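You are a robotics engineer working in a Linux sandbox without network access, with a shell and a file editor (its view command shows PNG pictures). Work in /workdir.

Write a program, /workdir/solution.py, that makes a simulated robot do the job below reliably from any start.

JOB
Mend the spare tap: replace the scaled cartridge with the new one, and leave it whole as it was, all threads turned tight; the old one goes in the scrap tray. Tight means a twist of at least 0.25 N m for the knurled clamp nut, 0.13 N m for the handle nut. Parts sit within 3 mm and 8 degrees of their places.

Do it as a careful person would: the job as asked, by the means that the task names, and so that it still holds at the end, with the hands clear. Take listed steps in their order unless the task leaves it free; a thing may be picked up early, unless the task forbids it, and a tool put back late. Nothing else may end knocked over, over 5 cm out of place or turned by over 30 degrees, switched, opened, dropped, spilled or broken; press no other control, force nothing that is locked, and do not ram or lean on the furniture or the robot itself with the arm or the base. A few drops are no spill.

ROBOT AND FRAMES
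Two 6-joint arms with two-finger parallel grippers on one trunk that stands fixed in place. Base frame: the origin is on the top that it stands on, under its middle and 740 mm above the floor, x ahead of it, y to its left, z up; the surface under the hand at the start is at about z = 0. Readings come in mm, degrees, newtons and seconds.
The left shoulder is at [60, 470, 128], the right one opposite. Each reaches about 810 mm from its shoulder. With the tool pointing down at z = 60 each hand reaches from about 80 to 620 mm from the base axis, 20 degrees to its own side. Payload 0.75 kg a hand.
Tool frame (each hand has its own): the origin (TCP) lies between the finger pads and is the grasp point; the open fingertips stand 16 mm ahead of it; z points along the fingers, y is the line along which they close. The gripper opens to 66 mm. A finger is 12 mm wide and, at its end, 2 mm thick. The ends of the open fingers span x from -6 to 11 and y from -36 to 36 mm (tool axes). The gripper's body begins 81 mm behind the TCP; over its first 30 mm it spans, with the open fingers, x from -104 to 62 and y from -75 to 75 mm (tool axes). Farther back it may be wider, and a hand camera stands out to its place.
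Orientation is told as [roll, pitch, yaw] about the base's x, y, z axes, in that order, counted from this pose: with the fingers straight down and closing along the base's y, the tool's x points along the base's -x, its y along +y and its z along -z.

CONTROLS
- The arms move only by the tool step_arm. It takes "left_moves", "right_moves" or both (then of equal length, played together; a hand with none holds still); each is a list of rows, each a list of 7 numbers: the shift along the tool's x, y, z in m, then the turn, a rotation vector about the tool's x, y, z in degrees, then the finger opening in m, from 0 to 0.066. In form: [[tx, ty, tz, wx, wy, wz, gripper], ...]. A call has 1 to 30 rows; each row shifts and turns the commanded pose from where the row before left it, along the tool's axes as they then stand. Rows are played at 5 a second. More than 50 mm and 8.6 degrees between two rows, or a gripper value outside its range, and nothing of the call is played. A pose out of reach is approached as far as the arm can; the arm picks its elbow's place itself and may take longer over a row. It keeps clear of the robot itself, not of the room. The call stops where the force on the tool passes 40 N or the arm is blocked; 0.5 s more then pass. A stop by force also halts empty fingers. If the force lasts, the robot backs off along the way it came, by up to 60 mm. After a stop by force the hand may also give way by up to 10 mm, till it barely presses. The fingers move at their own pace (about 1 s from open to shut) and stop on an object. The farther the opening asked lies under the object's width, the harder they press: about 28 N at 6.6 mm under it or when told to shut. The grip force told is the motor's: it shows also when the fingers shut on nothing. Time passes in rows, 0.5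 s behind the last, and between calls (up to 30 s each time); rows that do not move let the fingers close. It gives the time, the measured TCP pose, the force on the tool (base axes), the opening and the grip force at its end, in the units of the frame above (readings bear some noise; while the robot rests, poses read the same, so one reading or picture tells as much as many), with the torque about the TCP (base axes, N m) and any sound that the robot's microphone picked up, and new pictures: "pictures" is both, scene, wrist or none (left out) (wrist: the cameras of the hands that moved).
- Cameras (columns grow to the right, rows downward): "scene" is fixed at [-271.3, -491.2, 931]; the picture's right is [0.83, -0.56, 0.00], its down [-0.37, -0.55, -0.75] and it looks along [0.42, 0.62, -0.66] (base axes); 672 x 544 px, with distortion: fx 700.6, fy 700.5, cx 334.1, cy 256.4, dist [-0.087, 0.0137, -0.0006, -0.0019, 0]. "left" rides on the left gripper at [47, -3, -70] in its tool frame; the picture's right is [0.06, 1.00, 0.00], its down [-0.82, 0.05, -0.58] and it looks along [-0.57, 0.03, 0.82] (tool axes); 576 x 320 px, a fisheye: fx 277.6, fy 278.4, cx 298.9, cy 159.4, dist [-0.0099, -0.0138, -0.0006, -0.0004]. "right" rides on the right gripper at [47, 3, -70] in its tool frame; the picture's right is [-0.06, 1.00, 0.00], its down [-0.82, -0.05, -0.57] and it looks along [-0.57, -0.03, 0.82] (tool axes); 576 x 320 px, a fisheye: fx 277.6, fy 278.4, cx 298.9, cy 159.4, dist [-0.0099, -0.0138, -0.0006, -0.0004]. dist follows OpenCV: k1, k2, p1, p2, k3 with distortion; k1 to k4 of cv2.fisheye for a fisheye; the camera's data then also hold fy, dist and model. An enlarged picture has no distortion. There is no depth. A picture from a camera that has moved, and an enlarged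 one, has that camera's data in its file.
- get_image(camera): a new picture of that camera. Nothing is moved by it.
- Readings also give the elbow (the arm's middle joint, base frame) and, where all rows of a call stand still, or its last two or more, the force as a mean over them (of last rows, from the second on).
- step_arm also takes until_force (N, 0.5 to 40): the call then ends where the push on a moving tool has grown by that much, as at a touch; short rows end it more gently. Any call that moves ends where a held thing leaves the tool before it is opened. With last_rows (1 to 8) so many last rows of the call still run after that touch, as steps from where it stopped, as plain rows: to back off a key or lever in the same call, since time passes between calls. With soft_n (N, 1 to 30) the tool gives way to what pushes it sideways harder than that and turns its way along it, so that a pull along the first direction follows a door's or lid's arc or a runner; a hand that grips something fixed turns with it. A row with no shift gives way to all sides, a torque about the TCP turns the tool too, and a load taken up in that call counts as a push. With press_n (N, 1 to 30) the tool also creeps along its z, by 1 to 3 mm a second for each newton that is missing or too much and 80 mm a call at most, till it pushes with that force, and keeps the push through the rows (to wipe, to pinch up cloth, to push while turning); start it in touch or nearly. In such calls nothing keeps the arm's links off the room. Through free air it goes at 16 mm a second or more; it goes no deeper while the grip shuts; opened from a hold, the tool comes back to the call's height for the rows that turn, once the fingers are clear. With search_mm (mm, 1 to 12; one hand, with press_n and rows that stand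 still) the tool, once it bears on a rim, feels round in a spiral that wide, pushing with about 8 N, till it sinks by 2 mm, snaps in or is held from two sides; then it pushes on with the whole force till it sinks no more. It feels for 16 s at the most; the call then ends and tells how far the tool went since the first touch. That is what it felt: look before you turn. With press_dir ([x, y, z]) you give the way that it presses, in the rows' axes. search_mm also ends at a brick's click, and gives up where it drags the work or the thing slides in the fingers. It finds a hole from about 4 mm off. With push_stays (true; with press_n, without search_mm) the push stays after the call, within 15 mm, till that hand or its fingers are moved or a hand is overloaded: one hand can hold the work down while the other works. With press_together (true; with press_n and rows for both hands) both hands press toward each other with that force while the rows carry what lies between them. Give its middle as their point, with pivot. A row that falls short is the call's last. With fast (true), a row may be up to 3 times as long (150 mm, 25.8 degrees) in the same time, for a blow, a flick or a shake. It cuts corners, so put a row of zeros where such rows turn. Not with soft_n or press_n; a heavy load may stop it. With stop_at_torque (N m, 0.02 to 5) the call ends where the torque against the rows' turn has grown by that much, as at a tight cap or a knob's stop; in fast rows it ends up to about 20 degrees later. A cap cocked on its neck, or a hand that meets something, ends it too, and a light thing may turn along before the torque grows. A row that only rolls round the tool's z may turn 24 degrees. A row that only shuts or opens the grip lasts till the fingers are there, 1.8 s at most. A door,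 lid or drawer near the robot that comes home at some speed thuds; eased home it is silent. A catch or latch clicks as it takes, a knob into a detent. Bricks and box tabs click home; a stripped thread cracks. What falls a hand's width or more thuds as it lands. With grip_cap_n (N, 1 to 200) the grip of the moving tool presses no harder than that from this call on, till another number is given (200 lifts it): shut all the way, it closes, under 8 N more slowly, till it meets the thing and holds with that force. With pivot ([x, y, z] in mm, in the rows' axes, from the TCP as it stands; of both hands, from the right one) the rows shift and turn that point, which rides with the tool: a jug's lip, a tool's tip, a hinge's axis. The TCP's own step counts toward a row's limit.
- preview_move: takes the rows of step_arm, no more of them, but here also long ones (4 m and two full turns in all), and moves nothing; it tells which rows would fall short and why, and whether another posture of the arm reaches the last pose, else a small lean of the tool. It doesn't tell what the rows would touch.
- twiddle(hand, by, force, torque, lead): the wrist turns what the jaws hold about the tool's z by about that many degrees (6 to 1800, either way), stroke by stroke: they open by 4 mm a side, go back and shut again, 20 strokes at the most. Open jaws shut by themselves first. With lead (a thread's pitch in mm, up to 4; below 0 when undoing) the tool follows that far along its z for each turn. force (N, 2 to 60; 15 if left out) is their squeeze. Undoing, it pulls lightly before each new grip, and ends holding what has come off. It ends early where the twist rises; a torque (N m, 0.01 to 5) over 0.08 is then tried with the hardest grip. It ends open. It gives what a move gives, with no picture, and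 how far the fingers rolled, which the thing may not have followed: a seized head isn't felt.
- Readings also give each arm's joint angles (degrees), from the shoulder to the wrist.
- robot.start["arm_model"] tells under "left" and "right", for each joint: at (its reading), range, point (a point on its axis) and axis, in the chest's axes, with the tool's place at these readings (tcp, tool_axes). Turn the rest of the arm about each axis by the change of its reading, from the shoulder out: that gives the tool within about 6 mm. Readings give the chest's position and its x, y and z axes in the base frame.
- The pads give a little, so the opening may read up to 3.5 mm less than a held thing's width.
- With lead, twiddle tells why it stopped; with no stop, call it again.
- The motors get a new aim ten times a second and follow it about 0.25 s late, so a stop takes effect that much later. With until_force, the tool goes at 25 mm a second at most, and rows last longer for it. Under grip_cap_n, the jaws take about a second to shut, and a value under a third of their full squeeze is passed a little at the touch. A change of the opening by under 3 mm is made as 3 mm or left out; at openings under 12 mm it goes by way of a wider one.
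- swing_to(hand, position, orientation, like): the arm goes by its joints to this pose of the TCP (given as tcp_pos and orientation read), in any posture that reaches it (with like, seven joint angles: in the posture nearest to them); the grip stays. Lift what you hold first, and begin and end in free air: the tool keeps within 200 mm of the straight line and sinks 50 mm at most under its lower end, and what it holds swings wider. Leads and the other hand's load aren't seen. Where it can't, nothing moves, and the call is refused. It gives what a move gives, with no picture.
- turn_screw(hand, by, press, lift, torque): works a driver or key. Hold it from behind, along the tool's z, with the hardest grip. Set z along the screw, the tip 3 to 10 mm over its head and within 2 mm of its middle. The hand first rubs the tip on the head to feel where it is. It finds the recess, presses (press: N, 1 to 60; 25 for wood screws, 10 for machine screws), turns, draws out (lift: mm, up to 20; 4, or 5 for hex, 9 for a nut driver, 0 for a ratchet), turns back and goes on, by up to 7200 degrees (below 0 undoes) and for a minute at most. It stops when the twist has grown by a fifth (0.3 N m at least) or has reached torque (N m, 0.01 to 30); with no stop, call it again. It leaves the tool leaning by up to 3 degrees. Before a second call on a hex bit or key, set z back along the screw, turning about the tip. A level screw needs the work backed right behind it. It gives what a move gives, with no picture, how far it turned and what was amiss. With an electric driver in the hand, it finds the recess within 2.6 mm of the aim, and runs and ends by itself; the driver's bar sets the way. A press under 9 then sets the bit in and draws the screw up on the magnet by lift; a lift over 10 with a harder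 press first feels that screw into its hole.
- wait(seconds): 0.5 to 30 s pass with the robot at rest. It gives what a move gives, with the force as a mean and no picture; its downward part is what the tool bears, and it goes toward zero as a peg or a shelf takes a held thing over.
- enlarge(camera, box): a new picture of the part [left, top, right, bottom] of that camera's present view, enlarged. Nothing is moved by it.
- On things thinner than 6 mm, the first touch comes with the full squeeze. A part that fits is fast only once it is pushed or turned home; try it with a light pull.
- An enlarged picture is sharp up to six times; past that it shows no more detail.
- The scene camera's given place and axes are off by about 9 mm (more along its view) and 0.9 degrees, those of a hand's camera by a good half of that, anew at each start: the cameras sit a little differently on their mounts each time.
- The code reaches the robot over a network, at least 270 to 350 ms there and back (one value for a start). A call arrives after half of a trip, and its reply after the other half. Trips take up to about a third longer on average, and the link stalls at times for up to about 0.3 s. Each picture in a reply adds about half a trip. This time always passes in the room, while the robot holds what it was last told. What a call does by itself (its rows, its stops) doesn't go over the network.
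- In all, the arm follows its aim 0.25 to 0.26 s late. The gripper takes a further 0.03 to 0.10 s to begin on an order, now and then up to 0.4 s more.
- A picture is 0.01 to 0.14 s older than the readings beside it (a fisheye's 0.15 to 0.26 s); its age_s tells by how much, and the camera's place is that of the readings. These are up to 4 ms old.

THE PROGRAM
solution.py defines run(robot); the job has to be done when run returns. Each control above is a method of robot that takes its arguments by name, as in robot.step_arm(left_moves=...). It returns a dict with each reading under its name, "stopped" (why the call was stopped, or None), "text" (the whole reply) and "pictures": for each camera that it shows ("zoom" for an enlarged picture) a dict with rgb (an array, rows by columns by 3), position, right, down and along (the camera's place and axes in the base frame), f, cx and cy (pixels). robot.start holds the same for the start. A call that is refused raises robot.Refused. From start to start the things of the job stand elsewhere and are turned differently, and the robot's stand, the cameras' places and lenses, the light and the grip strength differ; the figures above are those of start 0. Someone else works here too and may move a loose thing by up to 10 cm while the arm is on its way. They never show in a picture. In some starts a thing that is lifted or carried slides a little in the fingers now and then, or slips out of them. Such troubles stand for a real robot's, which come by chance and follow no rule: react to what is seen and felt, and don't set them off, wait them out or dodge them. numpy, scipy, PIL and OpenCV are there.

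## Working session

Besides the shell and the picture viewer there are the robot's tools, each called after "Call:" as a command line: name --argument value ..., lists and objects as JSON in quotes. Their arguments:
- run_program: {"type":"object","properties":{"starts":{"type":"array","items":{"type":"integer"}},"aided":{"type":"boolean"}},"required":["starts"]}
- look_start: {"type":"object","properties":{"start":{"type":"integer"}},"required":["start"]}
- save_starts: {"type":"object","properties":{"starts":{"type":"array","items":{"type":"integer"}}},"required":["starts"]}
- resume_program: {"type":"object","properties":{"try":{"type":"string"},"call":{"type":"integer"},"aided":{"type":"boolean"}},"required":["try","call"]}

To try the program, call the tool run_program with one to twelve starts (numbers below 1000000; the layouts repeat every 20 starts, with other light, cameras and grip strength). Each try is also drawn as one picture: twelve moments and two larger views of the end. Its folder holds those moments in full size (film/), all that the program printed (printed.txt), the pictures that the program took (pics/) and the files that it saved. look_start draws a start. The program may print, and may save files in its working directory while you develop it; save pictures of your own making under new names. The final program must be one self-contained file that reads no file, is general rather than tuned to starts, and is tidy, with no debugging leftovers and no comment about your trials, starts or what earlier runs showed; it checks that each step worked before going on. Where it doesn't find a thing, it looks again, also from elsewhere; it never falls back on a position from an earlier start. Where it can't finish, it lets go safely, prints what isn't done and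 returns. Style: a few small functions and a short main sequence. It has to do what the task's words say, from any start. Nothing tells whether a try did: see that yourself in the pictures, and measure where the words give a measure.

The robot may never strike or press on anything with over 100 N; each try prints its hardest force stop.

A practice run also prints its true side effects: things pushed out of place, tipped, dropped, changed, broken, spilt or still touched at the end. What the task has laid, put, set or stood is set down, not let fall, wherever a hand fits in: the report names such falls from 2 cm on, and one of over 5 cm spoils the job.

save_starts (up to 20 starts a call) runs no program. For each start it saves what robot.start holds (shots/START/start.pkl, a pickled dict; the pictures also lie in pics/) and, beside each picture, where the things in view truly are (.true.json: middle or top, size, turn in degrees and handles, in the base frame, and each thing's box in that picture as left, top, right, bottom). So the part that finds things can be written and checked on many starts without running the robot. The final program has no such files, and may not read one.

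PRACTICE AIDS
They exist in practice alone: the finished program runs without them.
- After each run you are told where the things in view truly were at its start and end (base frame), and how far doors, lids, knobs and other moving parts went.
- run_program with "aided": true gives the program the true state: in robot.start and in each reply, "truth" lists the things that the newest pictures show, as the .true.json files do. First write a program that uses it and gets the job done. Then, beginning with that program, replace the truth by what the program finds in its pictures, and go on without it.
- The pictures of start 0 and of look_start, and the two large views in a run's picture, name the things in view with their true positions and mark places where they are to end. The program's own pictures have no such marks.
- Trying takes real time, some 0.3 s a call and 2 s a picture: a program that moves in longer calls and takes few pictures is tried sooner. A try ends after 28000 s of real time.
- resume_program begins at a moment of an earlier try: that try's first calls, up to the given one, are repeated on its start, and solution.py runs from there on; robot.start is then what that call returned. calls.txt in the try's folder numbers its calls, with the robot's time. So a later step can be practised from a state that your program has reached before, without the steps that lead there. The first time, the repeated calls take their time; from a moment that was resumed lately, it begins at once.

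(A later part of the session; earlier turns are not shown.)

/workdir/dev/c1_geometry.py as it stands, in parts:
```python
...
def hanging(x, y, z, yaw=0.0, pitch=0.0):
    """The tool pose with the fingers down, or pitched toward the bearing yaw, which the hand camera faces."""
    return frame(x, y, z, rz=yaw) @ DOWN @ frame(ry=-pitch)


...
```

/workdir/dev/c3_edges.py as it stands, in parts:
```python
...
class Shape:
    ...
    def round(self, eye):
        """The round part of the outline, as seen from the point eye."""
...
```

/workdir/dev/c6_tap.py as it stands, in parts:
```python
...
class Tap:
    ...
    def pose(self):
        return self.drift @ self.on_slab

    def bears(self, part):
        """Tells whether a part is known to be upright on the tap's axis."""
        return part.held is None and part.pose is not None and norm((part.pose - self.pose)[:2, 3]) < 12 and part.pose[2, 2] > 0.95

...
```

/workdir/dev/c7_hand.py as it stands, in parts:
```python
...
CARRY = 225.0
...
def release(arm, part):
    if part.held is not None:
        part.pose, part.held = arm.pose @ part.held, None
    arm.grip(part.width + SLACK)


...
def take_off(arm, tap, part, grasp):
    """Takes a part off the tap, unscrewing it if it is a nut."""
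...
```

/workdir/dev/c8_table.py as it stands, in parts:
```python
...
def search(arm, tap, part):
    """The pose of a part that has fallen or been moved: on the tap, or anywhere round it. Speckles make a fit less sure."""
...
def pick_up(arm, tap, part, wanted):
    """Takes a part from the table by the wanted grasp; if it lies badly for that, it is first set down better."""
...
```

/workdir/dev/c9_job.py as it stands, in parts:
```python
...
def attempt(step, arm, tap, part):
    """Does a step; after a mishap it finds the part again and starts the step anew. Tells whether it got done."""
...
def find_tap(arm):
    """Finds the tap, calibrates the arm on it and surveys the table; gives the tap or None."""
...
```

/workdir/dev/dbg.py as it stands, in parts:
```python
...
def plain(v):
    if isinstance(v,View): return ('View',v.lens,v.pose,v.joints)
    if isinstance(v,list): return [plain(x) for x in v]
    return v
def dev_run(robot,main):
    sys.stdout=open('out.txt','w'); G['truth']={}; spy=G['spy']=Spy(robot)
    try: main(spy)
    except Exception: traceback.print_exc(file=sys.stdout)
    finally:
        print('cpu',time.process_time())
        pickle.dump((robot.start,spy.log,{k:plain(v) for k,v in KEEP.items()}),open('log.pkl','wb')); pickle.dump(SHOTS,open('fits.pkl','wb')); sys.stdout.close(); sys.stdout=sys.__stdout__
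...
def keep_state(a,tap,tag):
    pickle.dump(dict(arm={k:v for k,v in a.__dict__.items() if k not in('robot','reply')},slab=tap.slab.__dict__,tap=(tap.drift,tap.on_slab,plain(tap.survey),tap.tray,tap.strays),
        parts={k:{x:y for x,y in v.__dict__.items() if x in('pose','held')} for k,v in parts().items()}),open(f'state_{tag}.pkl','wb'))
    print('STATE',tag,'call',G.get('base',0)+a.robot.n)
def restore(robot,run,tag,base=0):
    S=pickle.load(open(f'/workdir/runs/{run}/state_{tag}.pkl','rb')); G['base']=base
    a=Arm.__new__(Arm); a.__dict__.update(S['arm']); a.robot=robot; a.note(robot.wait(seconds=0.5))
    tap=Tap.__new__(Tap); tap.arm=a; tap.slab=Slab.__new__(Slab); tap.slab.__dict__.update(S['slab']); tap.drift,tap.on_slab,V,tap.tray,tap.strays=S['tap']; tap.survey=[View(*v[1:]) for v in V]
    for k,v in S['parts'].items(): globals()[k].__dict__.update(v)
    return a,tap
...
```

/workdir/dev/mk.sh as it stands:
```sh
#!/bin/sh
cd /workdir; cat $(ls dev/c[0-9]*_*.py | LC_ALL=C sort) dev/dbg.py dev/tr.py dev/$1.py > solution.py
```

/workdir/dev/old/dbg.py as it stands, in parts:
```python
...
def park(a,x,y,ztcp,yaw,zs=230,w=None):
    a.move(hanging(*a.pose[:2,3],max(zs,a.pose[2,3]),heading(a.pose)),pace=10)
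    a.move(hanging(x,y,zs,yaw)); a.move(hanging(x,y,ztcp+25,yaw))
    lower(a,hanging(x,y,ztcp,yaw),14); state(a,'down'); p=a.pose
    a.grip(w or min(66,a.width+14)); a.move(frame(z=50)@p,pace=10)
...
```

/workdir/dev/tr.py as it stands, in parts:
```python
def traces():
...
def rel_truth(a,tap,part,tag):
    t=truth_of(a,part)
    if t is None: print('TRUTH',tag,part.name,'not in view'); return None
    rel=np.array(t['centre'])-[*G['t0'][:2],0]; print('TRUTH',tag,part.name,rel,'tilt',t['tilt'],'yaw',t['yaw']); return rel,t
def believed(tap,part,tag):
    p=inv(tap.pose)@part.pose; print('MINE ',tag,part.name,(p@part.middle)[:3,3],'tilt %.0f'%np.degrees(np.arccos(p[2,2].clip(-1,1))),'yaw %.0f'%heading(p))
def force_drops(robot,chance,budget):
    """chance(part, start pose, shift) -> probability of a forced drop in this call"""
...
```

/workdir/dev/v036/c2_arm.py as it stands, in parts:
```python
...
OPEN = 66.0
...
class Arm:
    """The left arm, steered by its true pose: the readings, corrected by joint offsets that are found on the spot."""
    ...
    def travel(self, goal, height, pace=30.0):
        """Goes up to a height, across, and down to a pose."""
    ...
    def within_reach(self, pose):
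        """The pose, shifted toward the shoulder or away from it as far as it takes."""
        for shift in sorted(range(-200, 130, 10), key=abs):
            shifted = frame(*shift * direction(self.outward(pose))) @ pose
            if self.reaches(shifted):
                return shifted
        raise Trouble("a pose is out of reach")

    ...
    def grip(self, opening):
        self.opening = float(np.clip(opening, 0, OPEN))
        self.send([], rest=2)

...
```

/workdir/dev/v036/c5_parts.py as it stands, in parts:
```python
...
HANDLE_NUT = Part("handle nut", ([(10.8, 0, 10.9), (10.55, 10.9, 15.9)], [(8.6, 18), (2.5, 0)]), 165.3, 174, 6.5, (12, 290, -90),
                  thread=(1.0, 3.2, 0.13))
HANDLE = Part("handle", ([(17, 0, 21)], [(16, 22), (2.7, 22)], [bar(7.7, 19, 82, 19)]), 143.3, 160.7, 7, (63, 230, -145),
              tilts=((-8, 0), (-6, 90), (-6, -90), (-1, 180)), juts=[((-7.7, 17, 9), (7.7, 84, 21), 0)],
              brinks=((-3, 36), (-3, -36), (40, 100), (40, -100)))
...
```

```bash
cd /workdir && cat dev/c6_tap.py dev/c6a_room.py dev/c7_hand.py
```

```text
# ---------------------------------------------------------------- finding the tap

FINGER = ([(12.42, 11.46, -5), (8.29, 1.94, 16)], [(8.29, -0.11, 16), (-1.65, -0.11, 16), (-12.56, 2.96, -15)])


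def overlooking(place, height, yaw):
    """The tool pose from which the hand camera has a free view of a place on the table."""
    return hanging(*place - direction(yaw) * (0.33 * height - 22), height, yaw)


def look_down(arm, place):
    arm.travel(arm.within_reach(overlooking(place, 270, arm.outward(frame(*place)))), 270)
    return arm.look()


def fit_mount(arm):
    """Corrects the camera's mount by the outline of the open fingers; tells whether that worked."""
    view = arm.zoom([175, 55, 435, 315])
    view.pose = arm.mount
    finger = np.concatenate([polyline(chain) for chain in FINGER]) + [0, arm.width / 2, 0]
    fingers, share = fit_outline([view], lambda _: np.concatenate([finger, finger * [1, -1, 1]]), np.eye(4), np.eye(4),
                                 [10, 10, 10, 0, 0, 0], [4, 4, 4, 0.3, 0.3, 0.6])
    if share > 0.6:
        arm.mount = inv(fingers) @ arm.mount
    return share > 0.6


def find_slab(arm):
    for place in ((280, 220), (280, 400), (280, 40), (430, 220), (130, 150)):
        middle = Slab(place).middle(look_down(arm, np.array(place, float)))
        if middle is not None:
            return Slab(middle).middle(look_down(arm, middle))


def circle_round(arm, middle):
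    """Views of a place from many sides, heights and leans."""
    for yaw, height, pitch in ((0, 290, 0), (50, 245, -12), (100, 285, 8), (75, 240, 0), (20, 240, 10),
                               (-20, 250, -15), (-60, 290, -5), (-100, 245, 0), (-130, 270, -12)):
        back = 40 + np.tan(np.radians(pitch)) * (height - 60)
        arm.move(arm.within_reach(hanging(*middle - direction(yaw) * back, height, yaw, pitch)), rest=2)
        yield arm.look()


class Tap:
    """The tap's pose: the origin on the table under its axis, y along the spout. Its slab keeps it up to date.

    survey holds views of the table round it as it was at first, tray the place of the scrap tray,
    strays the spots where something unknown was felt, and grey the warmth that colourless things have in the pictures.
    """

    def __init__(self, arm):
        self.arm, self.drift, self.survey, self.tray, self.strays = arm, np.eye(4), [], None, []
        middle = find_slab(arm)
        if middle is None:
            raise Trouble("the tap was not found")
        if not fit_mount(arm):
            raise Trouble("the fingers were not seen")
        self.slab, views = Slab(middle), list(circle_round(arm, middle))
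        self.slab.calibrate(arm, views)
        speckles = self.slab.points(list(self.slab.patches))
        self.grey = np.median([sample(warmth(view), view.project(speckles[None])) for view in views])
        guess = frame(*middle)
        self.on_slab, _ = TAP_ON_SLAB.fit(views, guess, guess @ frame(z=140), [70, 70, 0, 0, 0, 180], [5, 5, 1, 0.1, 0.1, 5])
        views = [self.close_up(yaw) for yaw in (-90, 0, 90)]
        self.on_slab, share = WHOLE_TAP.fit(views, self.on_slab, self.on_slab @ frame(z=140), [2, 2, 0, 0, 0, 0],
                                            [3, 3, 1, 0.02, 0.02, 0.05])
        if share < 0.35:
            raise Trouble("the tap was not recognised")

    @property
    def pose(self):
        return self.drift @ self.on_slab

    def bears(self, part):
        """Tells whether a part is known to be upright on the tap's axis."""
        return part.held is None and part.pose is not None and norm((part.pose - self.pose)[:2, 3]) < 12 and part.pose[2, 2] > 0.95

    def off_slab(self, points):
        """How far points lie outside the slab's rim in the plan; below 0 inside."""
        return (abs(apply(inv(self.pose), points)[..., :2] - [0, 20]) - [70, 100]).max(axis=-1)

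    def close_up(self, yaw):
        self.arm.move(self.pose @ hanging(0, 0, 225, yaw), rest=2)
        self.sight()
        view = self.arm.zoom_on(apply(self.pose, np.concatenate([circle(28, 110), circle(30, 183)])))
        view.pose = inv(self.drift) @ view.pose
        return view

    def sight(self):
        """Takes the tap's pose anew from where the hand is."""
        view = self.arm.look()
        camera = self.slab.locate(view.lens, inv(self.drift) @ view.pose)
        if camera is None:
            raise Trouble("the tap's slab is not where it was")
        self.drift = view.pose @ inv(camera)
        return self.pose


# ---------------------------------------------------------------- room for the hand

# A block is two corners of a box and a radius that is added round it in the plan.
FIXTURES = (((-900, -900, -90), (900, 900, 0), 0), ((-70, -80, 0), (70, 120, SLAB_TOP), 0),      # table, slab
            ((0, 0, 0), (0, 0, 117), 25), ((0, 0, 0), (0, 150, 105), 11),                        # body, spout
            ((-900, 420, 0), (900, 900, 900), 0))                                                # side wall
MAST = (((0, 0, 0), (0, 0, 150), 55), ((0, 0, 0), (0, 0, 900), 35))
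TRAY, STRAY = ((0, 0, 0), (0, 0, 22), 70), ((0, 0, 0), (0, 0, 20), 15)
SPARE_SPOTS = [(-150, -20), (-210, 0), (-130, 40), (-130, -80), (-200, -70), (-270, 20), (-60, -150), (0, -150), (60, -160), (40, 210)]
SLACK = 14.0
SHORT = frame(z=-50)


def near_mast(pose):
    return norm(pose[:2, 3]) < 170


@functools.lru_cache
def hand_points(width):
    """Points on the fingers, shut on this width and open round it, and on the gripper's body, camera and wrist."""
    fingers = [(3 + x * (5 + 0.3 * back), side * (width / 2 + out), TIPS - back) for back in (0, 7, 15, 25, 40, 65)
               for x in (-1, 0, 1) for side in (-1, 1) for out in (0, SLACK / 2 + 2 + 0.45 * back)]
    grids = (np.mgrid[-104:62:9j, -75:75:8j, -130:-81:2j], np.mgrid[30:62:2j, -20:20:3j, -80:-60:2j],
             np.mgrid[-40:40:3j, -40:40:3j, -260:-170:3j])
    return np.concatenate([fingers] + [grid.reshape(3, -1).T for grid in grids])


def obstacles(tap, but):
    """Poses and blocks of all that is known to stand near, but for one part; the table comes first."""
    things = [(tap.pose, FIXTURES), (np.eye(4), MAST), (tap.tray, [TRAY]), *((pose, [STRAY]) for pose in tap.strays),
              *((part.pose, part.blocks) for part in PARTS if part is not but)]
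    return [(pose, block) for pose, blocks in things if pose is not None for block in blocks]


def gaps(points, blocks):
    """How far each point is from the nearest block."""
    def gap(local, low, high, radius):
        out = local - local.clip(low, high)
        return np.hypot(np.maximum(norm(out[:, :2], axis=1) - radius, 0), out[:, 2])
    return np.min([gap(apply(inv(pose), points), *block) for pose, block in blocks], axis=0)


def room(tap, part, pose, grasp):
    """The hand's room at a grasp of a part with this pose, from 0 to 2.5; under 1 is tight."""
    tool = pose @ grasp
    if not part.allows(tool):
        return 0.0
    points, blocks = hand_points(part.span(grasp)), obstacles(tap, part) + [(pose, block) for block in part.juts]
    x, _, z = apply(inv(tap.pose) @ tool, points).T
    toward_leaflet = (x - 0.58 * z).max() - 100
    return min(2.5, 2.5 - toward_leaflet / 55, (gaps(apply(tool, points), blocks) / (2.3 - 0.08 * points[:, 2])).min())


def usable(arm, tap, part, ways, least=1.0):
    """Those of these pairs (a pose of the part, a grasp) that the hand can take, the roomiest and most upright first."""
    scored = [(room(tap, part, pose, grasp), pose, grasp) for pose, grasp in ways]
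    for space, pose, grasp in sorted(scored, key=lambda way: round(lean(way[1] @ way[2]) / 60 - way[0], 1)):
        if space >= least and all(arm.reaches(tool) for tool in (pose @ grasp, pose @ grasp @ SHORT, raised(pose, 40) @ grasp)):
            yield pose, grasp


def places_for(arm, tap, part, grasp, rest):
    """Poses in which a part can be rested from this grasp: upright on its own spot, else on spare ones."""
    others = obstacles(tap, part)[1:]
    spots = [part.spot, part.spot[:2]] * (rest is part.rests[0]) + SPARE_SPOTS
    for x, y, *yaw in [spot for spot in spots if part.allows(rest @ grasp) and not near_mast(tap.pose @ frame(*spot[:2]))]:
        poses = [tap.pose @ frame(x, y, rz=turn) @ rest for turn in yaw or ALL_ROUND]
        for pose, _ in usable(arm, tap, part, [(pose, grasp) for pose in poses if gaps(apply(pose, part.points[::8]), others).min() > 12]):
            yield pose


def way_up(arm, tap, part, wanted):
    """A pose and grasp for taking a resting part. If the wanted grasp is barred, also a pose to set the part down in:
    one nearer to upright, else one from which it can be brought nearer to upright.
    """
    for least in (1.0, 0.3):
        for turns in () if wanted is None else ([0], (15, -15) if part.key else ALL_ROUND):
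            for pose, grasp in usable(arm, tap, part, part.turned(part.pose, wanted, turns), least):
                return pose, grasp, None
        ways = list(usable(arm, tap, part, part.ways(part.pose), least))
        choices = sorted([(rest, *way) for way in ways for rest in part.betters(*way)], key=lambda choice: -round(choice[0][2, 2], 1))
        for rest, pose, grasp in choices[:20]:
            for place in places_for(arm, tap, part, grasp, rest):
                return pose, grasp, place
        for (pose, grasp), rest in itertools.product(ways[:4], part.rests[1:]):
            for place in places_for(arm, tap, part, grasp, rest):
                if any(usable(arm, tap, part, [way for way in part.ways(place) if part.betters(*way)], 1.1)):
                    return pose, grasp, place
    raise Trouble(f"the {part.name} lies where the hand cannot take it")


# ---------------------------------------------------------------- handling a part

CARRY = 225.0
PINCH = frame(z=TIPS - 3)
STROKE = 320.0


def picture_of(arm, part, pose):
    return arm.zoom_on(apply(pose, part.points), margin=22)


def holds(arm, part):
    return arm.opening == 0 and abs(arm.width + 1 - part.width) < 2.5


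def check_hold(arm, part):
    if not holds(arm, part):
        raise Trouble(f"the {part.name} is not in the fingers")


def close_on(arm, part, pose, grasp):
    """Takes a part that has this pose, with the tool at grasp in the part's frame."""
    arm.settle(pose @ grasp, PINCH)
    part.held, part.width = inv(grasp), part.span(grasp)
    arm.grip(0)
    check_hold(arm, part)


def inspect(arm, part):
    """Measures how the part lies in the fingers; tells whether it has slid."""
    check_hold(arm, part)
    guess = arm.pose @ part.held
    views = [picture_of(arm, part, guess)]
    for spans in ([6, 0, 12, 0, 9, 10], [10, 0, 18, 0, 35, 45]):
        pose, share = part.fit(views, guess, arm.pose @ PINCH, spans, [3, 0.3, 3, 0.5, 5, 5])
        if share > 0.45:
            break
    if share < 0.35:
        raise Trouble(f"the {part.name} was not recognised in the fingers")
    part.held = inv(arm.pose) @ pose
    return norm(difference(pose, guess) / [0.6, 0.6, 1.5, 2, 2, 4]) > 1


def loosen(arm):
    """Pulls lightly at what the fingers hold; tells whether it came along."""
    arm.anchor()
    start = arm.planned
    for height in np.arange(1.3, 16, 1.3):
        arm.glide(raised(start, height))
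        if arm.force[2] < -14:
            break
        if arm.pose[2, 3] > start[2, 3] + 3:
            return True
    arm.glide(start)
    return False


def sink(arm, point, z, push=10.0):
    """Lowers a point of the tool in short steps till something bears the push or snaps; gives its height above z."""
    while True:
        gap = (arm.pose @ point)[2, 3] - z
        lag = arm.pose[2, 3] - arm.planned[2, 3]
        if arm.force[2] > push or lag > 22 or gap < -4 or "snap" in arm.reply["text"]:
            return gap
        arm.glide(raised(arm.planned, -2.0 if gap > 3 else -1.2))


def release(arm, part):
    if part.held is not None:
        part.pose, part.held = arm.pose @ part.held, None
    arm.grip(part.width + SLACK)


def let_go(arm, part):
    """Takes the load off a part that stands, and opens the fingers."""
    arm.glide(raised(arm.planned, np.clip((arm.force[2] - 5) / 6, 0, 5)))
    release(arm, part)


def withdraw(arm, distance):
    arm.move(arm.within_reach(arm.pose @ frame(z=-distance)), 10)
    arm.grip(OPEN)


def set_down(arm, tap, part, pose):
    """Rests the held part on the table or in the tray."""
    arm.travel(raised(pose, 30) @ inv(part.held), CARRY)
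    inspect(arm, part)
    arm.settle(raised(pose, 8) @ inv(part.held), part.held, within=1.5)
    if sink(arm, part.held, pose[2, 3]) > 2:
        inspect(arm, part)
    if (arm.pose @ part.held)[2, 3] > pose[2, 3] + 4:
        tap.strays.append(pose)
        raise Trouble(f"the {part.name} could not be set down")
    let_go(arm, part)
    withdraw(arm, 50)


def park(arm, tap, part):
    """Sets the held part down on a free spot, upright if the grasp allows it."""
    for rest in part.rests:
        for pose in places_for(arm, tap, part, inv(part.held), rest):
            return set_down(arm, tap, part, pose)
    raise Trouble(f"there is no free spot for the {part.name}")


# ---------------------------------------------------------------- work on the tap

def seen_on_tap(arm, tap, part):
    """The pose of a part on the tap's axis, seated or not, or None if it isn't there."""
    arm.travel(tap.pose @ hanging(0, 0, 215, 90), CARRY)
    play = (part.mouth - part.seat) / 2
    guess = tap.sight() @ frame(z=part.seat + play)
    pose, share = part.fit([picture_of(arm, part, guess)], guess, guess, [1, 1, play + 3, 0, 0, 30], [1, 1, 4, 1, 1, 3])
    return pose if share > (0.6 if part in (DOME, CLAMP_NUT) else 0.45) else None


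def above_seat(tap, part):
    return (inv(tap.pose) @ part.pose)[2, 3] - part.seat


def take_off(arm, tap, part, grasp):
    """Takes a part off the tap, unscrewing it if it is a nut."""
    height = part.seat + above_seat(tap, part)
    arm.travel(tap.pose @ hanging(0, 0, min(height + part.tips + 60, CARRY), heading(grasp)), CARRY)
    if part.thread:
        unscrew(arm, tap, part)
    else:
        pose = tap.sight() @ frame(z=height, rz=heading(inv(tap.pose) @ part.pose))
        if lean(grasp) > 5:
            arm.move(arm.within_reach(raised(pose, 45) @ grasp))
        close_on(arm, part, pose, grasp)
        if not loosen(arm):
            raise Trouble(f"the {part.name} does not come off")
    arm.move(raised(arm.pose, min(30, CARRY - arm.pose[2, 3])), 6)
    arm.move(arm.within_reach(raised(arm.pose, CARRY - arm.pose[2, 3])), 6)
    check_hold(arm, part)


def begin_stroke(arm, tap, nut, height, turn):
    """Takes a nut that is so high above its seat, with the wrist free to turn it by a stroke, anticlockwise if turn is 1."""
    yaw = arm.outward(tap.pose) - turn * STROKE / 2
    arm.roll(-turn * STROKE / 2 - arm.joints[5] - arm.offsets[5])
    close_on(arm, nut, tap.sight() @ frame(z=nut.seat + height, rz=yaw - heading(tap.pose @ nut.grasp)), nut.grasp)


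def unscrew(arm, tap, nut):
    pitch, length, _ = nut.thread
    rise, start = pitch * STROKE / 360, above_seat(tap, nut)
    for height in start + rise * np.arange(9):
        begin_stroke(arm, tap, nut, min(height, max(start, length)), 1)
        arm.roll(STROKE, rise)
        if height + rise > length and loosen(arm):
            return
        release(arm, nut)
    raise Trouble(f"the {nut.name} does not come off")


def align(arm, tap, part, z, within):
    """Holds the part over the tap's axis with its foot at z, anew if it has slid in the fingers meanwhile."""
    for _ in range(3):
        arm.settle(tap.sight() @ frame(z=z) @ inv(part.held), part.held, within, pace=6)
        if not inspect(arm, part):
            return


def put_on(arm, tap, part):
    """Lowers the held part into its place on the tap; a nut comes to rest on its thread."""
    over = 126 if part is NEW else 180
    arm.travel(tap.pose @ frame(z=over + 8) @ inv(part.held), CARRY)
    inspect(arm, part)
    if part.mouth + 10 < over:
        align(arm, tap, part, over, 0.8)
    align(arm, tap, part, part.mouth + 2, 0.4)
    rest = tap.pose[2, 3] + part.seat + part.loose
    for radius in (1, 1.5, 2, 2.5, 3, 3):
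        sink(arm, part.held, rest)
        inspect(arm, part)
        if (arm.pose @ part.held)[2, 3] < rest + 2.5:
            return let_go(arm, part)
        arm.stir(radius)
    raise Trouble(f"the {part.name} does not go on")


def press_home(arm, tap, part):
    """Presses on a part's top with the fingertips till it snaps in."""
    top, tips = part.seat + part.height, frame(x=3.3, z=TIPS)
    withdraw(arm, top + 25 - arm.pose[2, 3])
    arm.grip(34)
    arm.settle(tap.sight() @ hanging(0, 0, top + 5, 90) @ inv(tips), tips, 0.8)
    sink(arm, tips, tap.pose[2, 3] + top, 30)


def screw_on(arm, tap, nut, free_strokes):
    """Runs a nut down its thread, after the free strokes in ever shorter steps as the twist grows, till it is well past tight."""
    pitch, length, tight = nut.thread
    turned = twist = firm = 0
    for end in STROKE * np.arange(1, 7):
        begin_stroke(arm, tap, nut, max(0, length - pitch * turned / 360), -1)
        arm.glide(raised(arm.planned, -1.0))
        while turned < end and firm < 8 and twist < 1.5 * tight + 0.08:
            step = min(end - turned, STROKE if end <= free_strokes * STROKE else np.interp(twist, [0.08, 0.2], [15, 2]))
            arm.roll(-step, -pitch * step / 360)
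            turned, twist = turned + step, arm.moment[2]
            firm += twist > tight + 0.06
        release(arm, nut)
        if firm == 8 or twist >= 1.5 * tight + 0.08:
            return
    raise Trouble(f"the {nut.name} does not come tight")
```

```bash
cd /workdir && cat dev/c8_table.py dev/c9_job.py; cat dev/tr.py dev/e10.py dev/e11.py dev/e12.py
```

```text
# ---------------------------------------------------------------- finding things on the table

TRAY_FLOOR, TRAY_RIM = 4.0, 22.0
HOOKED = frame(y=-17, z=181, rx=-53)    # the handle, caught with its lever over the cartridge's stud
BODY = np.r_[circle(26, SLAB_TOP), circle(24, 117)][:, 0]
SPOUT = np.mgrid[-11:11:2j, 0:150:2j, 75:105:2j].reshape(3, -1).T
LOOKOUTS = ((-50, -20, 330, -90, 12), (-50, -20, 330, -90, 32), (-80, 40, 280, -90, 0), (-20, -100, 280, -130, 10),
            (-110, -60, 300, -50, 15), (-90, 0, 280, 0, -10), (-70, 100, 280, 90, 0), (-20, 290, 280, 0, 0),
            (70, 150, 280, -90, 0), (50, 0, 280, -90, 0))


def look_round(arm, tap):
    for lookout in LOOKOUTS:
        arm.travel(arm.within_reach(tap.pose @ hanging(*lookout)), CARRY)
        yield arm.look()


def red(view):
    colours = cv2.cvtColor(cv2.GaussianBlur(view.rgb, (0, 0), 0.7), cv2.COLOR_RGB2HSV_FULL).astype(float)
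    return np.uint8((abs(wrap(colours[..., 0] * 360 / 256 - 2)) < 12) & (colours[..., 1] > 90) & (colours[..., 2] > 25))


def blue(view):
    return np.uint8((tones(view)[..., 2:] > tones(view)[..., :2] + [0.12, 0.08]).all(axis=2))


def changed(tap, view, before):
    """Where the wood, the tray or the slab looks unlike an earlier view from nearly the same pose; soft shadows don't count."""
    pixels = np.indices(view.rgb.shape[1::-1]).T
    ground = view.on_level(pixels.reshape(-1, 2), 15).reshape(*pixels.shape[:2], 3)
    then, near = sample(tones(before), before.project(ground)), np.ones((3, 3))
    now, was = (image @ np.float32([[0.8, 0.8, 0.8], [6, 0, -6], [10, -10, 0]]).T for image in (tones(view), then))
    unlike = np.maximum(now - cv2.dilate(was, near), cv2.erode(was, near) - now).max(axis=2) > 1
    reddish = cv2.erode(np.uint8((then[..., 0] > then[..., 2] + 0.3) & (then[..., 0] > 3.9)), near) > 0
    return np.uint8(unlike & (tap.off_slab(ground) < np.where(reddish, 280, 10)))


def without(view, mask, things):
    """A mask, cleared of the silhouettes of things, each given by its points."""
    hidden = np.zeros_like(mask)
    for points in things:
        if apply(inv(view.pose), points)[:, 2].min() > 0:
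            cv2.fillConvexPoly(hidden, cv2.convexHull(view.project(points).astype(np.int32)), 1)
    return mask * (cv2.dilate(hidden, np.ones((7, 7))) == 0)


def patches(view, mask, z):
    """The hulls, on the level z, of the patches of a mask."""
    mask = cv2.morphologyEx(mask, cv2.MORPH_CLOSE, np.ones((5, 5)))
    lines = [line[:, 0] for line in cv2.findContours(mask, cv2.RETR_EXTERNAL, cv2.CHAIN_APPROX_NONE)[0] if len(line) > 8]
    return [cv2.convexHull(view.on_level(line, z)[:, :2].astype(np.float32))[:, 0] for line in lines]


def small_things(view, mask):
    """The places of a mask's patches that are near and about as large as a part."""
    places = [frame(*(hull.min(axis=0) + hull.max(axis=0)) / 2) for hull in patches(view, mask, 18) if 200 < cv2.contourArea(hull) < 9000]
    sights = [apply(inv(view.pose), place[:3, 3]) for place in places]
    return [place for place, sight in zip(places, sights) if norm(sight) < 600 and norm(sight[:2]) < sight[2]]


def tray_place(view):
    """The place in the scrap tray that lies farthest from its rim, or None."""
    for rim in patches(view, red(view), TRAY_RIM):
        if 5000 < cv2.contourArea(rim) < 17000:
            places = rim.mean(axis=0) + np.mgrid[-40:41:2, -40:41:2].reshape(2, -1).T
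            depth = np.array([cv2.pointPolygonTest(rim, tuple(place), True) for place in places])
            if depth.max() > 34:
                return frame(*places[depth > depth.max() - 2].mean(axis=0), TRAY_FLOOR)


def find_tray(arm, tap):
    for view in look_round(arm, tap):
        tap.tray = tray_place(view)
        if tap.tray is not None:
            return
    raise Trouble("the scrap tray was not found")


def survey(arm, tap):
    """Looks at the table all round the tap, and notes the parts, the tray and the new cartridge."""
    for part in (*COVERS, OLD):
        part.pose = tap.pose @ frame(z=part.seat)
    for view in look_round(arm, tap):
        tap.survey.append(view)
        if tap.tray is None:
            tap.tray = tray_place(view)
        if NEW.pose is None:
            fits = [NEW.fit([picture_of(arm, NEW, place)], place, place, [20, 20, 0, 0, 0, 180], [5, 5, 1, 0.1, 0.1, 5])
                    for place in small_things(view, blue(view))]
            NEW.pose = max([(None, 0.45), *fits], key=lambda fit: fit[1])[0]


def views_of(arm, tap, place):
    """Wide and enlarged views of a place from two sides, on which the tap does not hide it."""
    toward = bearing(tap.pose[:2, 3] - place[:2, 3])
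    turns = (60, -60, 0, 120, -120, 180, 90, -90, 30, -30, 150, -150)
    tools = [raised(overlooking(place[:2, 3], height, toward + turn), place[2, 3]) for height in (CARRY, 300) for turn in turns]
    for tool in [tool for tool in tools if room(tap, DOME, tool, np.eye(4)) >= 1 and arm.reaches(tool)][:2]:
        arm.travel(tool, tool[2, 3])
        yield arm.look(), arm.zoom_on(apply(place, circle(70, 15)), margin=0)


def known_things(tap, but):
    """Points round the tap and round each part whose place is known, but for one."""
    return [apply(part.pose, part.points) for part in PARTS if part is not but and part.pose is not None] + [apply(tap.pose, BODY), apply(tap.pose, SPOUT)]


def chrome(tap, view, known):
    """1 where a picture is smooth and grey, like chrome that mirrors the ceiling, else -1; 0 on known and on large grey things."""
    speckled = cv2.cornerMinEigenVal(tones(view).mean(axis=2), 11) > 0.0004
    grey = np.uint8((warmth(view) < tap.grey + 0.12) & ~speckled)
    large = cv2.morphologyEx(cv2.morphologyEx(grey, cv2.MORPH_CLOSE, np.ones((15, 15))), cv2.MORPH_OPEN, np.ones((131, 131)))
    return (2 * np.float32(grey) - 1) * without(view, 1 - large, known)


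def shine(views, masks, turns, places):
    """For many poses of the handle, how much of what would mirror the ceiling lies on the masks."""
    points, normals = (vectors @ turns.as_matrix().transpose(0, 2, 1) for vectors in HANDLE.skin())
    total = 0
    for view, mask in zip(views, masks):
        rays = (places - view.pose[:3, 3]) / norm(places - view.pose[:3, 3], axis=1, keepdims=True)
        facing = np.maximum(0, -(normals * rays[:, None]).sum(axis=2))
        total += (sample(mask, view.project(points + places[:, None])) * facing * (rays[:, 2:] + 2 * facing * normals[..., 2] > 0.1)).sum(axis=1)
    return total / len(views)


def handle_guesses(tap, place, views):
    """The handle can lie or hang anyhow: a swarm of poses climbs onto the chrome in the views; gives the best few."""
    masks = [np.pad(chrome(tap, view, known_things(tap, HANDLE))[1:-1, 1:-1], 1) for view in views]
    chance = np.random.default_rng(0)
    turns = Rotation.from_euler("ZXY", chance.uniform(-1, 1, (6000, 3)) * [180, 55, 180], degrees=True)
    places = place[:3, 3] + chance.uniform([-25, -25, 10], [25, 25, 50], (6000, 3))
    for size in np.geomspace(6, 0.5, 8):
        blurred = [cv2.GaussianBlur(mask, (0, 0), 2 * size + 2) for mask in masks]
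        scores = shine(views, blurred, turns, places)
        for _ in range(int(24 / size ** 0.7)):
            swing, roll, shift = chance.normal(0, size, (3, *places.shape)) * [[[0.025] * 3], [[0, 0.07, 0]], [[0.7, 0.7, 1.4]]]
            tried = Rotation.from_rotvec(swing) * turns * Rotation.from_rotvec(roll)
            found = shine(views, blurred, tried, places + shift)
            better = found > scores
            turns[better], places[better], scores[better] = tried[better], (places + shift)[better], found[better]
        best = np.argsort(-scores)[:max(6, len(scores) // 3)]
        turns, places = turns[best], places[best]
    poses = [frame(*place, *turn.as_rotvec(degrees=True)) @ inv(HANDLE.middle) for place, turn in zip(places, turns)]
    return [pose @ over for pose, score in zip(poses, scores[best]) if score > 12 for over in (np.eye(4), HANDLE.over)]


def resting_guesses(tap, part, place, views):
    """For each of a part's rests, on the table or the slab, the poses near a place that fit the views best."""
    off = tap.off_slab(place[:3, 3])
    for level, rest in itertools.product([0] * bool(off > -15) + [SLAB_TOP] * bool(off < 15), part.rests):
        turns = lean(rest) > 45
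        for yaw in range(0, 360 if turns else 1, 45):
            yield fit_outline(views, part.round, raised(place, level) @ frame(rz=yaw) @ rest, raised(place, level + 12),
                              [24, 24, 0, 0, 0, 22 * turns], [3, 3, 0.1, 0.1, 0.1, 5 * turns + 0.01], count=2)[0]


def recognise(tap, part, place, wide, close):
    """The pose near a place that fits these views of a part best, and its share on edges."""
    def refined(pose, outline, spans, spread):
        return fit_outline(close, outline, pose, frame(*(pose @ part.middle)[:3, 3]), spans, spread, count=1)
    if part is HANDLE:
        guesses = [tap.pose @ frame(rz=yaw) @ HOOKED for yaw in range(-90, 91, 5)] if place[2, 3] else handle_guesses(tap, place, close)
        fits = [refined(pose, part.whole, [2, 2, 8, 0, 0, 0], [3, 3, 5, 5, 5, 5]) for pose in guesses]
    else:
        fits = [refined(pose, part.round, [2, 2, 0, 0, 0, 0], [3, 3, 1.5, 2, 2, 5]) for pose in resting_guesses(tap, part, place, wide)]
    pose, share = max(fits, key=lambda fit: fit[1], default=(None, 0))
    return part.fit(close, pose, frame(*(pose @ part.middle)[:3, 3]), [0, 0, 0, 0, 0, 45], [1] * 6) if part in (OLD, NEW) else (pose, share)


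def suspects(arm, tap, part, last):
    """Places where a lost part may be: near its last one, then where the table has changed since the survey."""
    tried = [tap.pose[:2, 3], last]
    if part is HANDLE and norm(last - tap.pose[:2, 3]) < 100:
        yield frame(*apply(tap.pose, (0, 15, 130)))
    if norm(last - tap.pose[:2, 3]) > 45:
        yield frame(*last)
    known = known_things(tap, part) + [apply(tap.pose @ frame(z=other.seat), other.points) for other in (DOME, HANDLE, HANDLE_NUT)]
    for before in sorted(tap.survey, key=lambda view: norm(view.on_level([(288, 70)], 0)[0, :2] - last)):
        arm.travel(arm.pose_at(before.joints), CARRY)
        view = arm.look()
        mask = changed(tap, view, before) | blue(view) * (part is NEW)
        for place in sorted(small_things(view, without(view, mask, known)), key=lambda place: norm(place[:2, 3] - last)):
            if norm(tried - place[:2, 3], axis=1).min() > 12:
                tried.append(place[:2, 3])
                yield place


def search(arm, tap, part):
    """The pose of a part that has fallen or been moved: on the tap, or anywhere round it. Speckles make a fit less sure."""
    last, best = (tap.pose if part.pose is None else part.pose @ part.middle)[:2, 3], (None, 0.42)
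    pose = seen_on_tap(arm, tap, part) if part.pose is not None and norm(last - tap.pose[:2, 3]) < 100 else None
    if pose is not None:
        return pose
    for place in suspects(arm, tap, part, last):
        views = list(views_of(arm, tap, place))
        pose, share = recognise(tap, part, place, *zip(*views)) if views else (None, 0)
        if share > (0.6 if tap.off_slab(place[:3, 3]) < 40 else 0.45):
            return pose
        best = max(best, (pose, share), key=lambda fit: fit[1])
    if best[0] is None:
        raise Trouble(f"the {part.name} was not found")
    return best[0]


# ---------------------------------------------------------------- taking a part from the table

def hover(arm, part, pose, grasp):
    """Holds the open hand short of a grasp and measures the part anew; gives the view."""
    arm.travel(pose @ grasp @ SHORT, CARRY)
    view, about = picture_of(arm, part, pose), frame(*(pose @ part.middle)[:3, 3])
    for span in (6, 20):
        (found, share), *others = (part.fit([view], guess, about, [span, span, 0, 0, 0, 45], [3, 3, 1, 1, 1, 5])
                                   for guess in [pose] + [pose @ part.over] * (part in (HANDLE, CLAMP_NUT)))
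        found, share = max([(found, share), *(fit for fit in others if fit[1] > share + 0.08)], key=lambda fit: fit[1])
        if share > (0.45 if pose[2, 2] > 0.95 else 0.38):
            part.pose = found
            return view
    raise Trouble(f"the {part.name} is not where it was")


def lug_side(view, pose):
    """The quarter turn at which a cartridge's lug shows blue beside its body, or None."""
    mask = np.float32(blue(view))
    body = view.project(apply(pose, np.r_[circle(16, 0), circle(16, 31.1)][:, 0]))
    cv2.fillConvexPoly(mask, cv2.convexHull(body.astype(np.int32)), 0)
    lug = np.mgrid[-2:3:2, 17:19, 23:32:2].reshape(3, 1, -1).T
    shares = {turn: sample(mask, view.project(apply(pose @ frame(rz=turn), lug))).mean() for turn in (0, 90, 180, 270)}
    return max(shares, key=shares.get) if max(shares.values()) > 0.3 else None


def find_lug(arm, tap, part):
    """Looks at a standing cartridge from several sides till its lug shows; tells whether it did."""
    for turn in (90, 0, -90, 180, 45, -45):
        for pose, grasp in usable(arm, tap, part, part.turned(part.pose, part.grasp, [turn])):
            quarter = lug_side(hover(arm, part, pose, grasp), part.pose)
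            if quarter is not None:
                part.pose = part.pose @ frame(rz=quarter)
                return True
    return False


def approach(arm, tap, part, wanted):
    """Brings the hand short of a grasp of a resting part; gives the grasp, and the pose to set the part down in or None."""
    if part is NEW and (near_mast(part.pose) or not find_lug(arm, tap, part)):
        wanted = None
    for _ in range(4):
        pose, grasp, place = way_up(arm, tap, part, wanted)
        hover(arm, part, pose, grasp)
        if abs(difference(part.pose, pose)).max() < 6:
            return grasp, place
    raise Trouble(f"the {part.name} does not lie still")


def pick_up(arm, tap, part, wanted):
    """Takes a part from the table by the wanted grasp; if it lies badly for that, it is first set down better."""
    if part.pose is None:
        part.pose = search(arm, tap, part)
    for _ in range(7):
        grasp, place = approach(arm, tap, part, wanted)
        arm.grip(part.span(grasp) + SLACK)
        arm.move(part.pose @ grasp @ SHORT)
        close_on(arm, part, part.pose, grasp)
        arm.move(raised(arm.pose, 30), 8)
        check_hold(arm, part)
        if place is None:
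            return
        set_down(arm, tap, part, place)
        if not any(np.isclose(place[2, 2], rest[2, 2], atol=0.05) for rest in part.rests):
            part.pose = search(arm, tap, part)
    raise Trouble(f"the {part.name} could not be taken")


# ---------------------------------------------------------------- the job

def remove(arm, tap, part):
    """Takes a part off the tap, where it sits or hangs, and stands it on the table."""
    if part.pose[2, 3] > 80:
        (take_off if tap.bears(part) else pick_up)(arm, tap, part, part.grasp)
        park(arm, tap, part)


def scrap(arm, tap, part):
    """Takes the old cartridge out and stands it in the scrap tray, leaning the hand the more the farther that is."""
    def standing():
        return tap.tray @ frame(rz=arm.outward(tap.tray) - heading(inv(part.held)))
    if tap.tray is None:
        find_tray(arm, tap)
    if norm((part.pose @ part.middle - tap.tray)[:2, 3]) < 35:
        return
    pitch = np.clip((norm(tap.tray[:2, 3] - arm.shoulder) - 520) / 3.5, 20, 45)
    (take_off if tap.bears(part) else pick_up)(arm, tap, part, part.leaning(-60, pitch))
    short = frame(*-(3.5 * pitch - 10) * direction(arm.outward(tap.tray)), 100)
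    arm.travel(arm.within_reach(short @ standing() @ inv(part.held)), CARRY)
    tap.tray = tray_place(arm.look())
    if tap.tray is None:
        raise Trouble("the scrap tray is not where it was")
    set_down(arm, tap, part, standing())


def refit(arm, tap, part):
    """Puts a part on the tap, makes it fast and checks that it is home."""
    if tap.bears(part) and above_seat(tap, part) > part.loose + 3:
        remove(arm, tap, part)
    fresh = not tap.bears(part)
    if fresh:
        pick_up(arm, tap, part, part.grasp)
        put_on(arm, tap, part)
    if part.thread:
        screw_on(arm, tap, part, 3 if fresh else 0)
    if part is DOME:
        press_home(arm, tap, part)
    withdraw(arm, 215 - arm.pose[2, 3])
    pose = seen_on_tap(arm, tap, part)
    if pose is not None:
        part.pose = pose
    if pose is None or above_seat(tap, part) > 3:
        raise Trouble(f"the {part.name} is not home")


def empty_hand(arm, tap, part):
    """Raises the hand after a mishap. A part that it holds and that comes along is parked; tells whether it was."""
    kept = holds(arm, part) and loosen(arm)
    if not kept:
        release(arm, part)
    arm.move(arm.within_reach(raised(arm.pose, max(0, CARRY - arm.pose[2, 3]))), 8)
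    if kept:
        park(arm, tap, part)
    arm.grip(OPEN)
    return kept


def attempt(step, arm, tap, part):
    """Does a step; after a mishap it finds the part again and starts the step anew. Tells whether it got done."""
    for tries in range(6):
        try:
            if tries and not empty_hand(arm, tap, part):
                part.pose = search(arm, tap, part)
            step(arm, tap, part)
            return True
        except (Trouble, arm.robot.Refused) as trouble:
            print(f"Mishap: {trouble}.")
    return False


def find_tap(arm):
    """Finds the tap, calibrates the arm on it and surveys the table; gives the tap or None."""
    for _ in range(3):
        try:
            tap = Tap(arm)
            survey(arm, tap)
            return tap
        except (Trouble, arm.robot.Refused) as trouble:
            print(f"Mishap: {trouble}.")


def run(robot):
    steps = [(remove, part) for part in COVERS] + [(scrap, OLD)] + [(refit, part) for part in (NEW, *COVERS[::-1])]
    arm = Arm(robot)
    tap = find_tap(arm)
    while tap and steps and attempt(steps[0][0], arm, tap, steps[0][1]):
        steps.pop(0)
    if tap and steps:
        with contextlib.suppress(Trouble, robot.Refused):
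            empty_hand(arm, tap, steps[0][1])
    print("Not done: " + ", ".join(f"{step.__name__} the {part.name}" for step, part in steps) + "." if steps else "Done.")
def traces():
    for n in ('fit_mount','find_slab','survey','close_on','inspect','loosen','sink','set_down','take_off','find_tray','tray_place','way_up','find_lug','pick_up','put_on','seen_on_tap','lug_side','screw_on','press_home','recognise','search','empty_hand'): trace(globals(),n,n not in('close_on','sink','set_down','take_off','lug_side','way_up','pick_up'))
    trace(Tap,'sight'); trace(Arm,'stir')
    r=Arm.roll
    def roll(a,angle,*x,**k):
        ok=r(a,angle,*x,**k); print('    roll %.1f'%angle,'Mz %.2f'%a.moment[2],'F',a.force,'w',a.width,'g',a.reply['left_grip_force'],'j7 %.1f'%a.joints[5]); return ok
    Arm.roll=roll
    rec=empty_hand
    def recover2(a,tap,part):
        G['tr']=G.get('tr',0)+1
        state(a,'TROUBLE',tap.pose); tell(a,'cartridge','nut','ring','dome','handle','tray','tap'); keep_state(a,tap,'trouble%d'%G['tr'])
        return rec(a,tap,part)
    globals()['empty_hand']=recover2
    att=attempt
    def attempt2(step,a,tap,part):
        if 'cal' not in G: G['cal']=1; KEEP['survey']=tap.survey; KEEP['T0']=tap.pose; print('offsets',a.offsets,'slab',tap.slab.height,len(tap.slab.patches),'NEW',NEW.pose is not None,'tray',tap.tray is not None); keep_state(a,tap,'cal')
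        ok=att(step,a,tap,part); keep_state(a,tap,step.__name__+' '+part.name); return ok
    globals()['attempt']=attempt2
    ch=changed
    def changed2(tap,view,before):
        KEEP.setdefault('changed',[]).append([view,before]); return ch(tap,view,before)
    globals()['changed']=changed2
    rg=recognise
    def recognise2(tap,part,place,wide,close):
        KEEP.setdefault('recognise',[]).append([part.name,tap.pose,place,list(wide),list(close)]); return rg(tap,part,place,wide,close)
    globals()['recognise']=recognise2
NAMES={'handle nut':'handle nut','handle':'tap handle','dome cover':'dome cover','stop ring':'stop ring','clamp nut':'clamp nut','old cartridge':'scaled cartridge','new cartridge':'new cartridge'}
def truth_of(a,part):
    for cam in ('scene','left'):
        for t in a.robot.get_image(camera=cam).get('truth',[]):
            if t['name'].endswith(NAMES[part.name]): return t
def rel_truth(a,tap,part,tag):
    t=truth_of(a,part)
    if t is None: print('TRUTH',tag,part.name,'not in view'); return None
    rel=np.array(t['centre'])-[*G['t0'][:2],0]; print('TRUTH',tag,part.name,rel,'tilt',t['tilt'],'yaw',t['yaw']); return rel,t
def believed(tap,part,tag):
    p=inv(tap.pose)@part.pose; print('MINE ',tag,part.name,(p@part.middle)[:3,3],'tilt %.0f'%np.degrees(np.arccos(p[2,2].clip(-1,1))),'yaw %.0f'%heading(p))
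def force_drops(robot,chance,budget):
    """chance(part, start pose, shift) -> probability of a forced drop in this call"""
    rng=np.random.default_rng(int(abs(robot.start['left_tcp_pos'][0]*10+robot.start['left_tcp_pos'][2]*1000))+G.get('seed',0))
    send=Arm.send
    def send2(a,rows,rest):
        part=next((p for p in PARTS if p.held is not None),None)
        if part is not None and a.opening==0 and len(rows)>=3 and budget.get(part,0)>0:
            shift=a.pose[:3,:3]@(np.array(rows)[:,:3].sum(0)*1000)
            if norm(shift)>25 and rng.random()<chance(part,a.pose,shift):
                budget[part]-=1; k=int(rng.integers(1,len(rows)))
                send(a,rows[:k],1); print('DROP',part.name,'tool at',(inv(G['tap'].pose)@a.pose)[:3,3],'n',a.robot.n)
                a.robot.step_arm(left_moves=[[0,0,0,0,0,0,0.066]]*3); a.robot.wait(seconds=3)
                if a.pose[2,3]<120: a.robot.step_arm(left_moves=[[0,0,-0.03,0,0,0,0.066]]*2)
                a.note(a.robot.wait(seconds=1)); a.opening=OPEN; a.aim=a.joints+SAG; a.anchor()
                rel_truth(a,G['tap'],part,'fell')
                raise Trouble('forced drop')
        return send(a,rows,rest)
    Arm.send=send2
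    se=search
    def search2(a,tap,part):
        pose=se(a,tap,part); old,part.pose=part.pose,pose; believed(tap,part,'found'); rel_truth(a,tap,part,'found'); part.pose=old; return pose
    globals()['search']=search2
    ft=find_tap
    def find_tap2(a):
        G['t0']=np.array([t for t in robot.start['truth'] if t['name']=='handle nut'][0]['centre']); G['tap']=ft(a); return G['tap']
    globals()['find_tap']=find_tap2
job=run
def main(robot):
    traces(); job(robot)
def run(robot): dev_run(robot,main)
def main(robot):
    traces(); a=Arm(robot); tap=find_tap(a); KEEP['survey']=tap.survey; KEEP['T0']=tap.pose
    G['t0']=np.array(truth_of(a,HANDLE_NUT)['centre']); print('tap',G['t0'],'NEW',NEW.pose is not None,'tray',tap.tray is not None); keep_state(a,tap,'cal')
    rng=np.random.default_rng(int(abs(robot.start['left_tcp_pos'][0]*10+robot.start['left_tcp_pos'][2]*1000)))
    for part in (*COVERS,OLD):
      try:
        for k in range(3):
            if not tap.bears(part): break
            take_off(a,tap,part,part.grasp)
            if k==0 and rng.random()<0.6:
                z=rng.uniform(min(part.mouth,176),CARRY-part.grasp[2,3]); a.move(tap.pose@frame(*rng.uniform(-1.5,1.5,2),z)@part.grasp,rest=2); print('DROP',part.name,'on axis from',round(z)); release(a,part)
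            else:
                x,y=[(rng.uniform(-30,30),rng.uniform(20,140)),(rng.uniform(-20,30),rng.uniform(130,280)),(rng.uniform(-90,40),rng.uniform(-110,-40))][rng.choice(3,p=[.5,.35,.15])]
                a.move(a.within_reach(tap.pose@hanging(x,y,CARRY,rng.uniform(-60,90))),rest=2); print('DROP',part.name,'at',round(x),round(y)); release(a,part)
            a.grip(OPEN); a.robot.wait(seconds=5); a.move(raised(a.pose,CARRY-a.pose[2,3])); r=rel_truth(a,tap,part,'fell'); keep_state(a,tap,'dropped %s %d'%(part.name,k))
            KEEP.setdefault('drops',[]).append([part.name,r,len(KEEP.get('changed',[])),len(KEEP.get('recognise',[])),len(SHOTS),tap.pose,part.pose])
            try: part.pose=search(a,tap,part); believed(tap,part,'found'); rel_truth(a,tap,part,'found')
            except Trouble:
                r=r or rel_truth(a,tap,part,'missed')
                if r is None: part.pose=None; raise
                place=frame(*apply(tap.pose,r[0])[:2]); V=list(views_of(a,tap,place)); KEEP.setdefault('missed',[]).append([part.name,tap.pose,place,[v[0] for v in V],[v[1] for v in V]])
                part.pose=frame(*apply(tap.pose,r[0]))@inv(part.middle)
                if not tap.bears(part): raise
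        pick_up(a,tap,part,part.grasp); park(a,tap,part); believed(tap,part,'parked'); rel_truth(a,tap,part,'parked')
      except (Trouble,robot.Refused) as e:
        print('Mishap',part.name,e)
        try: empty_hand(a,tap,part)
        except Trouble as e: print('Mishap',e); release(a,part); a.grip(OPEN)
        if tap.bears(part): break
    print('DONE')
def run(robot): dev_run(robot,main)

def main(robot):
    traces(); budget={}
    force_drops(robot,lambda part,pose,shift: 0.6 if norm(shift[:2])>25 else 0.2 if pose[2,3]+max(0,shift[2])>200 else 0.05,budget)
    a=Arm(robot); tap=find_tap(a)
    def lay(a,tap,part):
        if not tap.bears(part): pick_up(a,tap,part,part.grasp); put_on(a,tap,part)
        withdraw(a,215-a.pose[2,3])
    attempt(remove,a,tap,HANDLE_NUT)
    for part in COVERS[1:]:
        ok=True
        for k in range({HANDLE:2,CLAMP_NUT:2}.get(part,0)):
            for step in (remove,lay):
                budget[part]=1
                ok=ok and attempt(step,a,tap,part); print('RESULT',part.name,step.__name__,ok)
        budget[part]=0
        if not ok:
            try: empty_hand(a,tap,part)
            except Trouble as e: print('Mishap',e); release(a,part); a.grip(OPEN)
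        if part is not CLAMP_NUT and not attempt(remove,a,tap,part): break
    print('DONE')
def run(robot): dev_run(robot,main)
```

```bash
cd /workdir && python3 - <<'E'
import re
p='dev/dbg.py'; s=open(p).read()
s=s.replace("plain(tap.survey),tap.tray,tap.strays),","plain(tap.survey),tap.tray,tap.strays,tap.grey),")
s=s.replace("tap.drift,tap.on_slab,V,tap.tray,tap.strays=S['tap']","tap.drift,tap.on_slab,V,tap.tray,tap.strays,tap.grey=S['tap']")
s=s.replace("if x in('pose','held')}","if x in('pose','held','width')}")
open(p,'w').write(s)
E
grep -n "place_for\|COLUMN" dev/tr.py dev/e1[0-2].py dev/dbg.py dev/c*.py
cat > dev/e13.py <<'E'
def main(robot):
    traces(); force_drops(robot,lambda *a:0,{})
    a=Arm(robot); tap=find_tap(a)
    rng=np.random.default_rng(int(abs(robot.start['left_tcp_pos'][0]*10+robot.start['left_tcp_pos'][2]*1000)))
    sd=set_down
    def set_down2(a,tap,part,pose):
        old,part.pose=part.pose,pose; believed(tap,part,'aim'); part.pose=old
        sd(a,tap,part,pose); rel_truth(a,tap,part,'set')
    globals()['set_down']=set_down2
    def fetch(a,tap,part):
        if tap.bears(part): take_off(a,tap,part,part.grasp)
        else: pick_up(a,tap,part,part.grasp)
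    attempt(remove,a,tap,HANDLE_NUT)
    part=HANDLE; t0=time.time()
    for k in range(4):
        if not attempt(fetch,a,tap,part): print('RESULT',k,False); break
        print('RESULT',k,True,'n',robot.n)
        if k==3 or robot.n>1500: park(a,tap,part); break
        s=rng.uniform(0,1); x,y=np.array([-210,35])*s+rng.normal(0,12,2)
        a.travel(a.within_reach(tap.pose@hanging(x,y,CARRY,90-40*s)),CARRY); print('DROP at',round(x),round(y),'n',robot.n)
        release(a,part); a.grip(OPEN); robot.wait(seconds=4); rel_truth(a,tap,part,'fell'); keep_state(a,tap,'drop%d'%k)
        try: part.pose=search(a,tap,part)
        except Trouble as e: print('Mishap',e)
    print('DONE')
def run(robot): dev_run(robot,main)
E
sh dev/mk.sh e13 && python3 -c "import solution"
```

```text
(no output)
```

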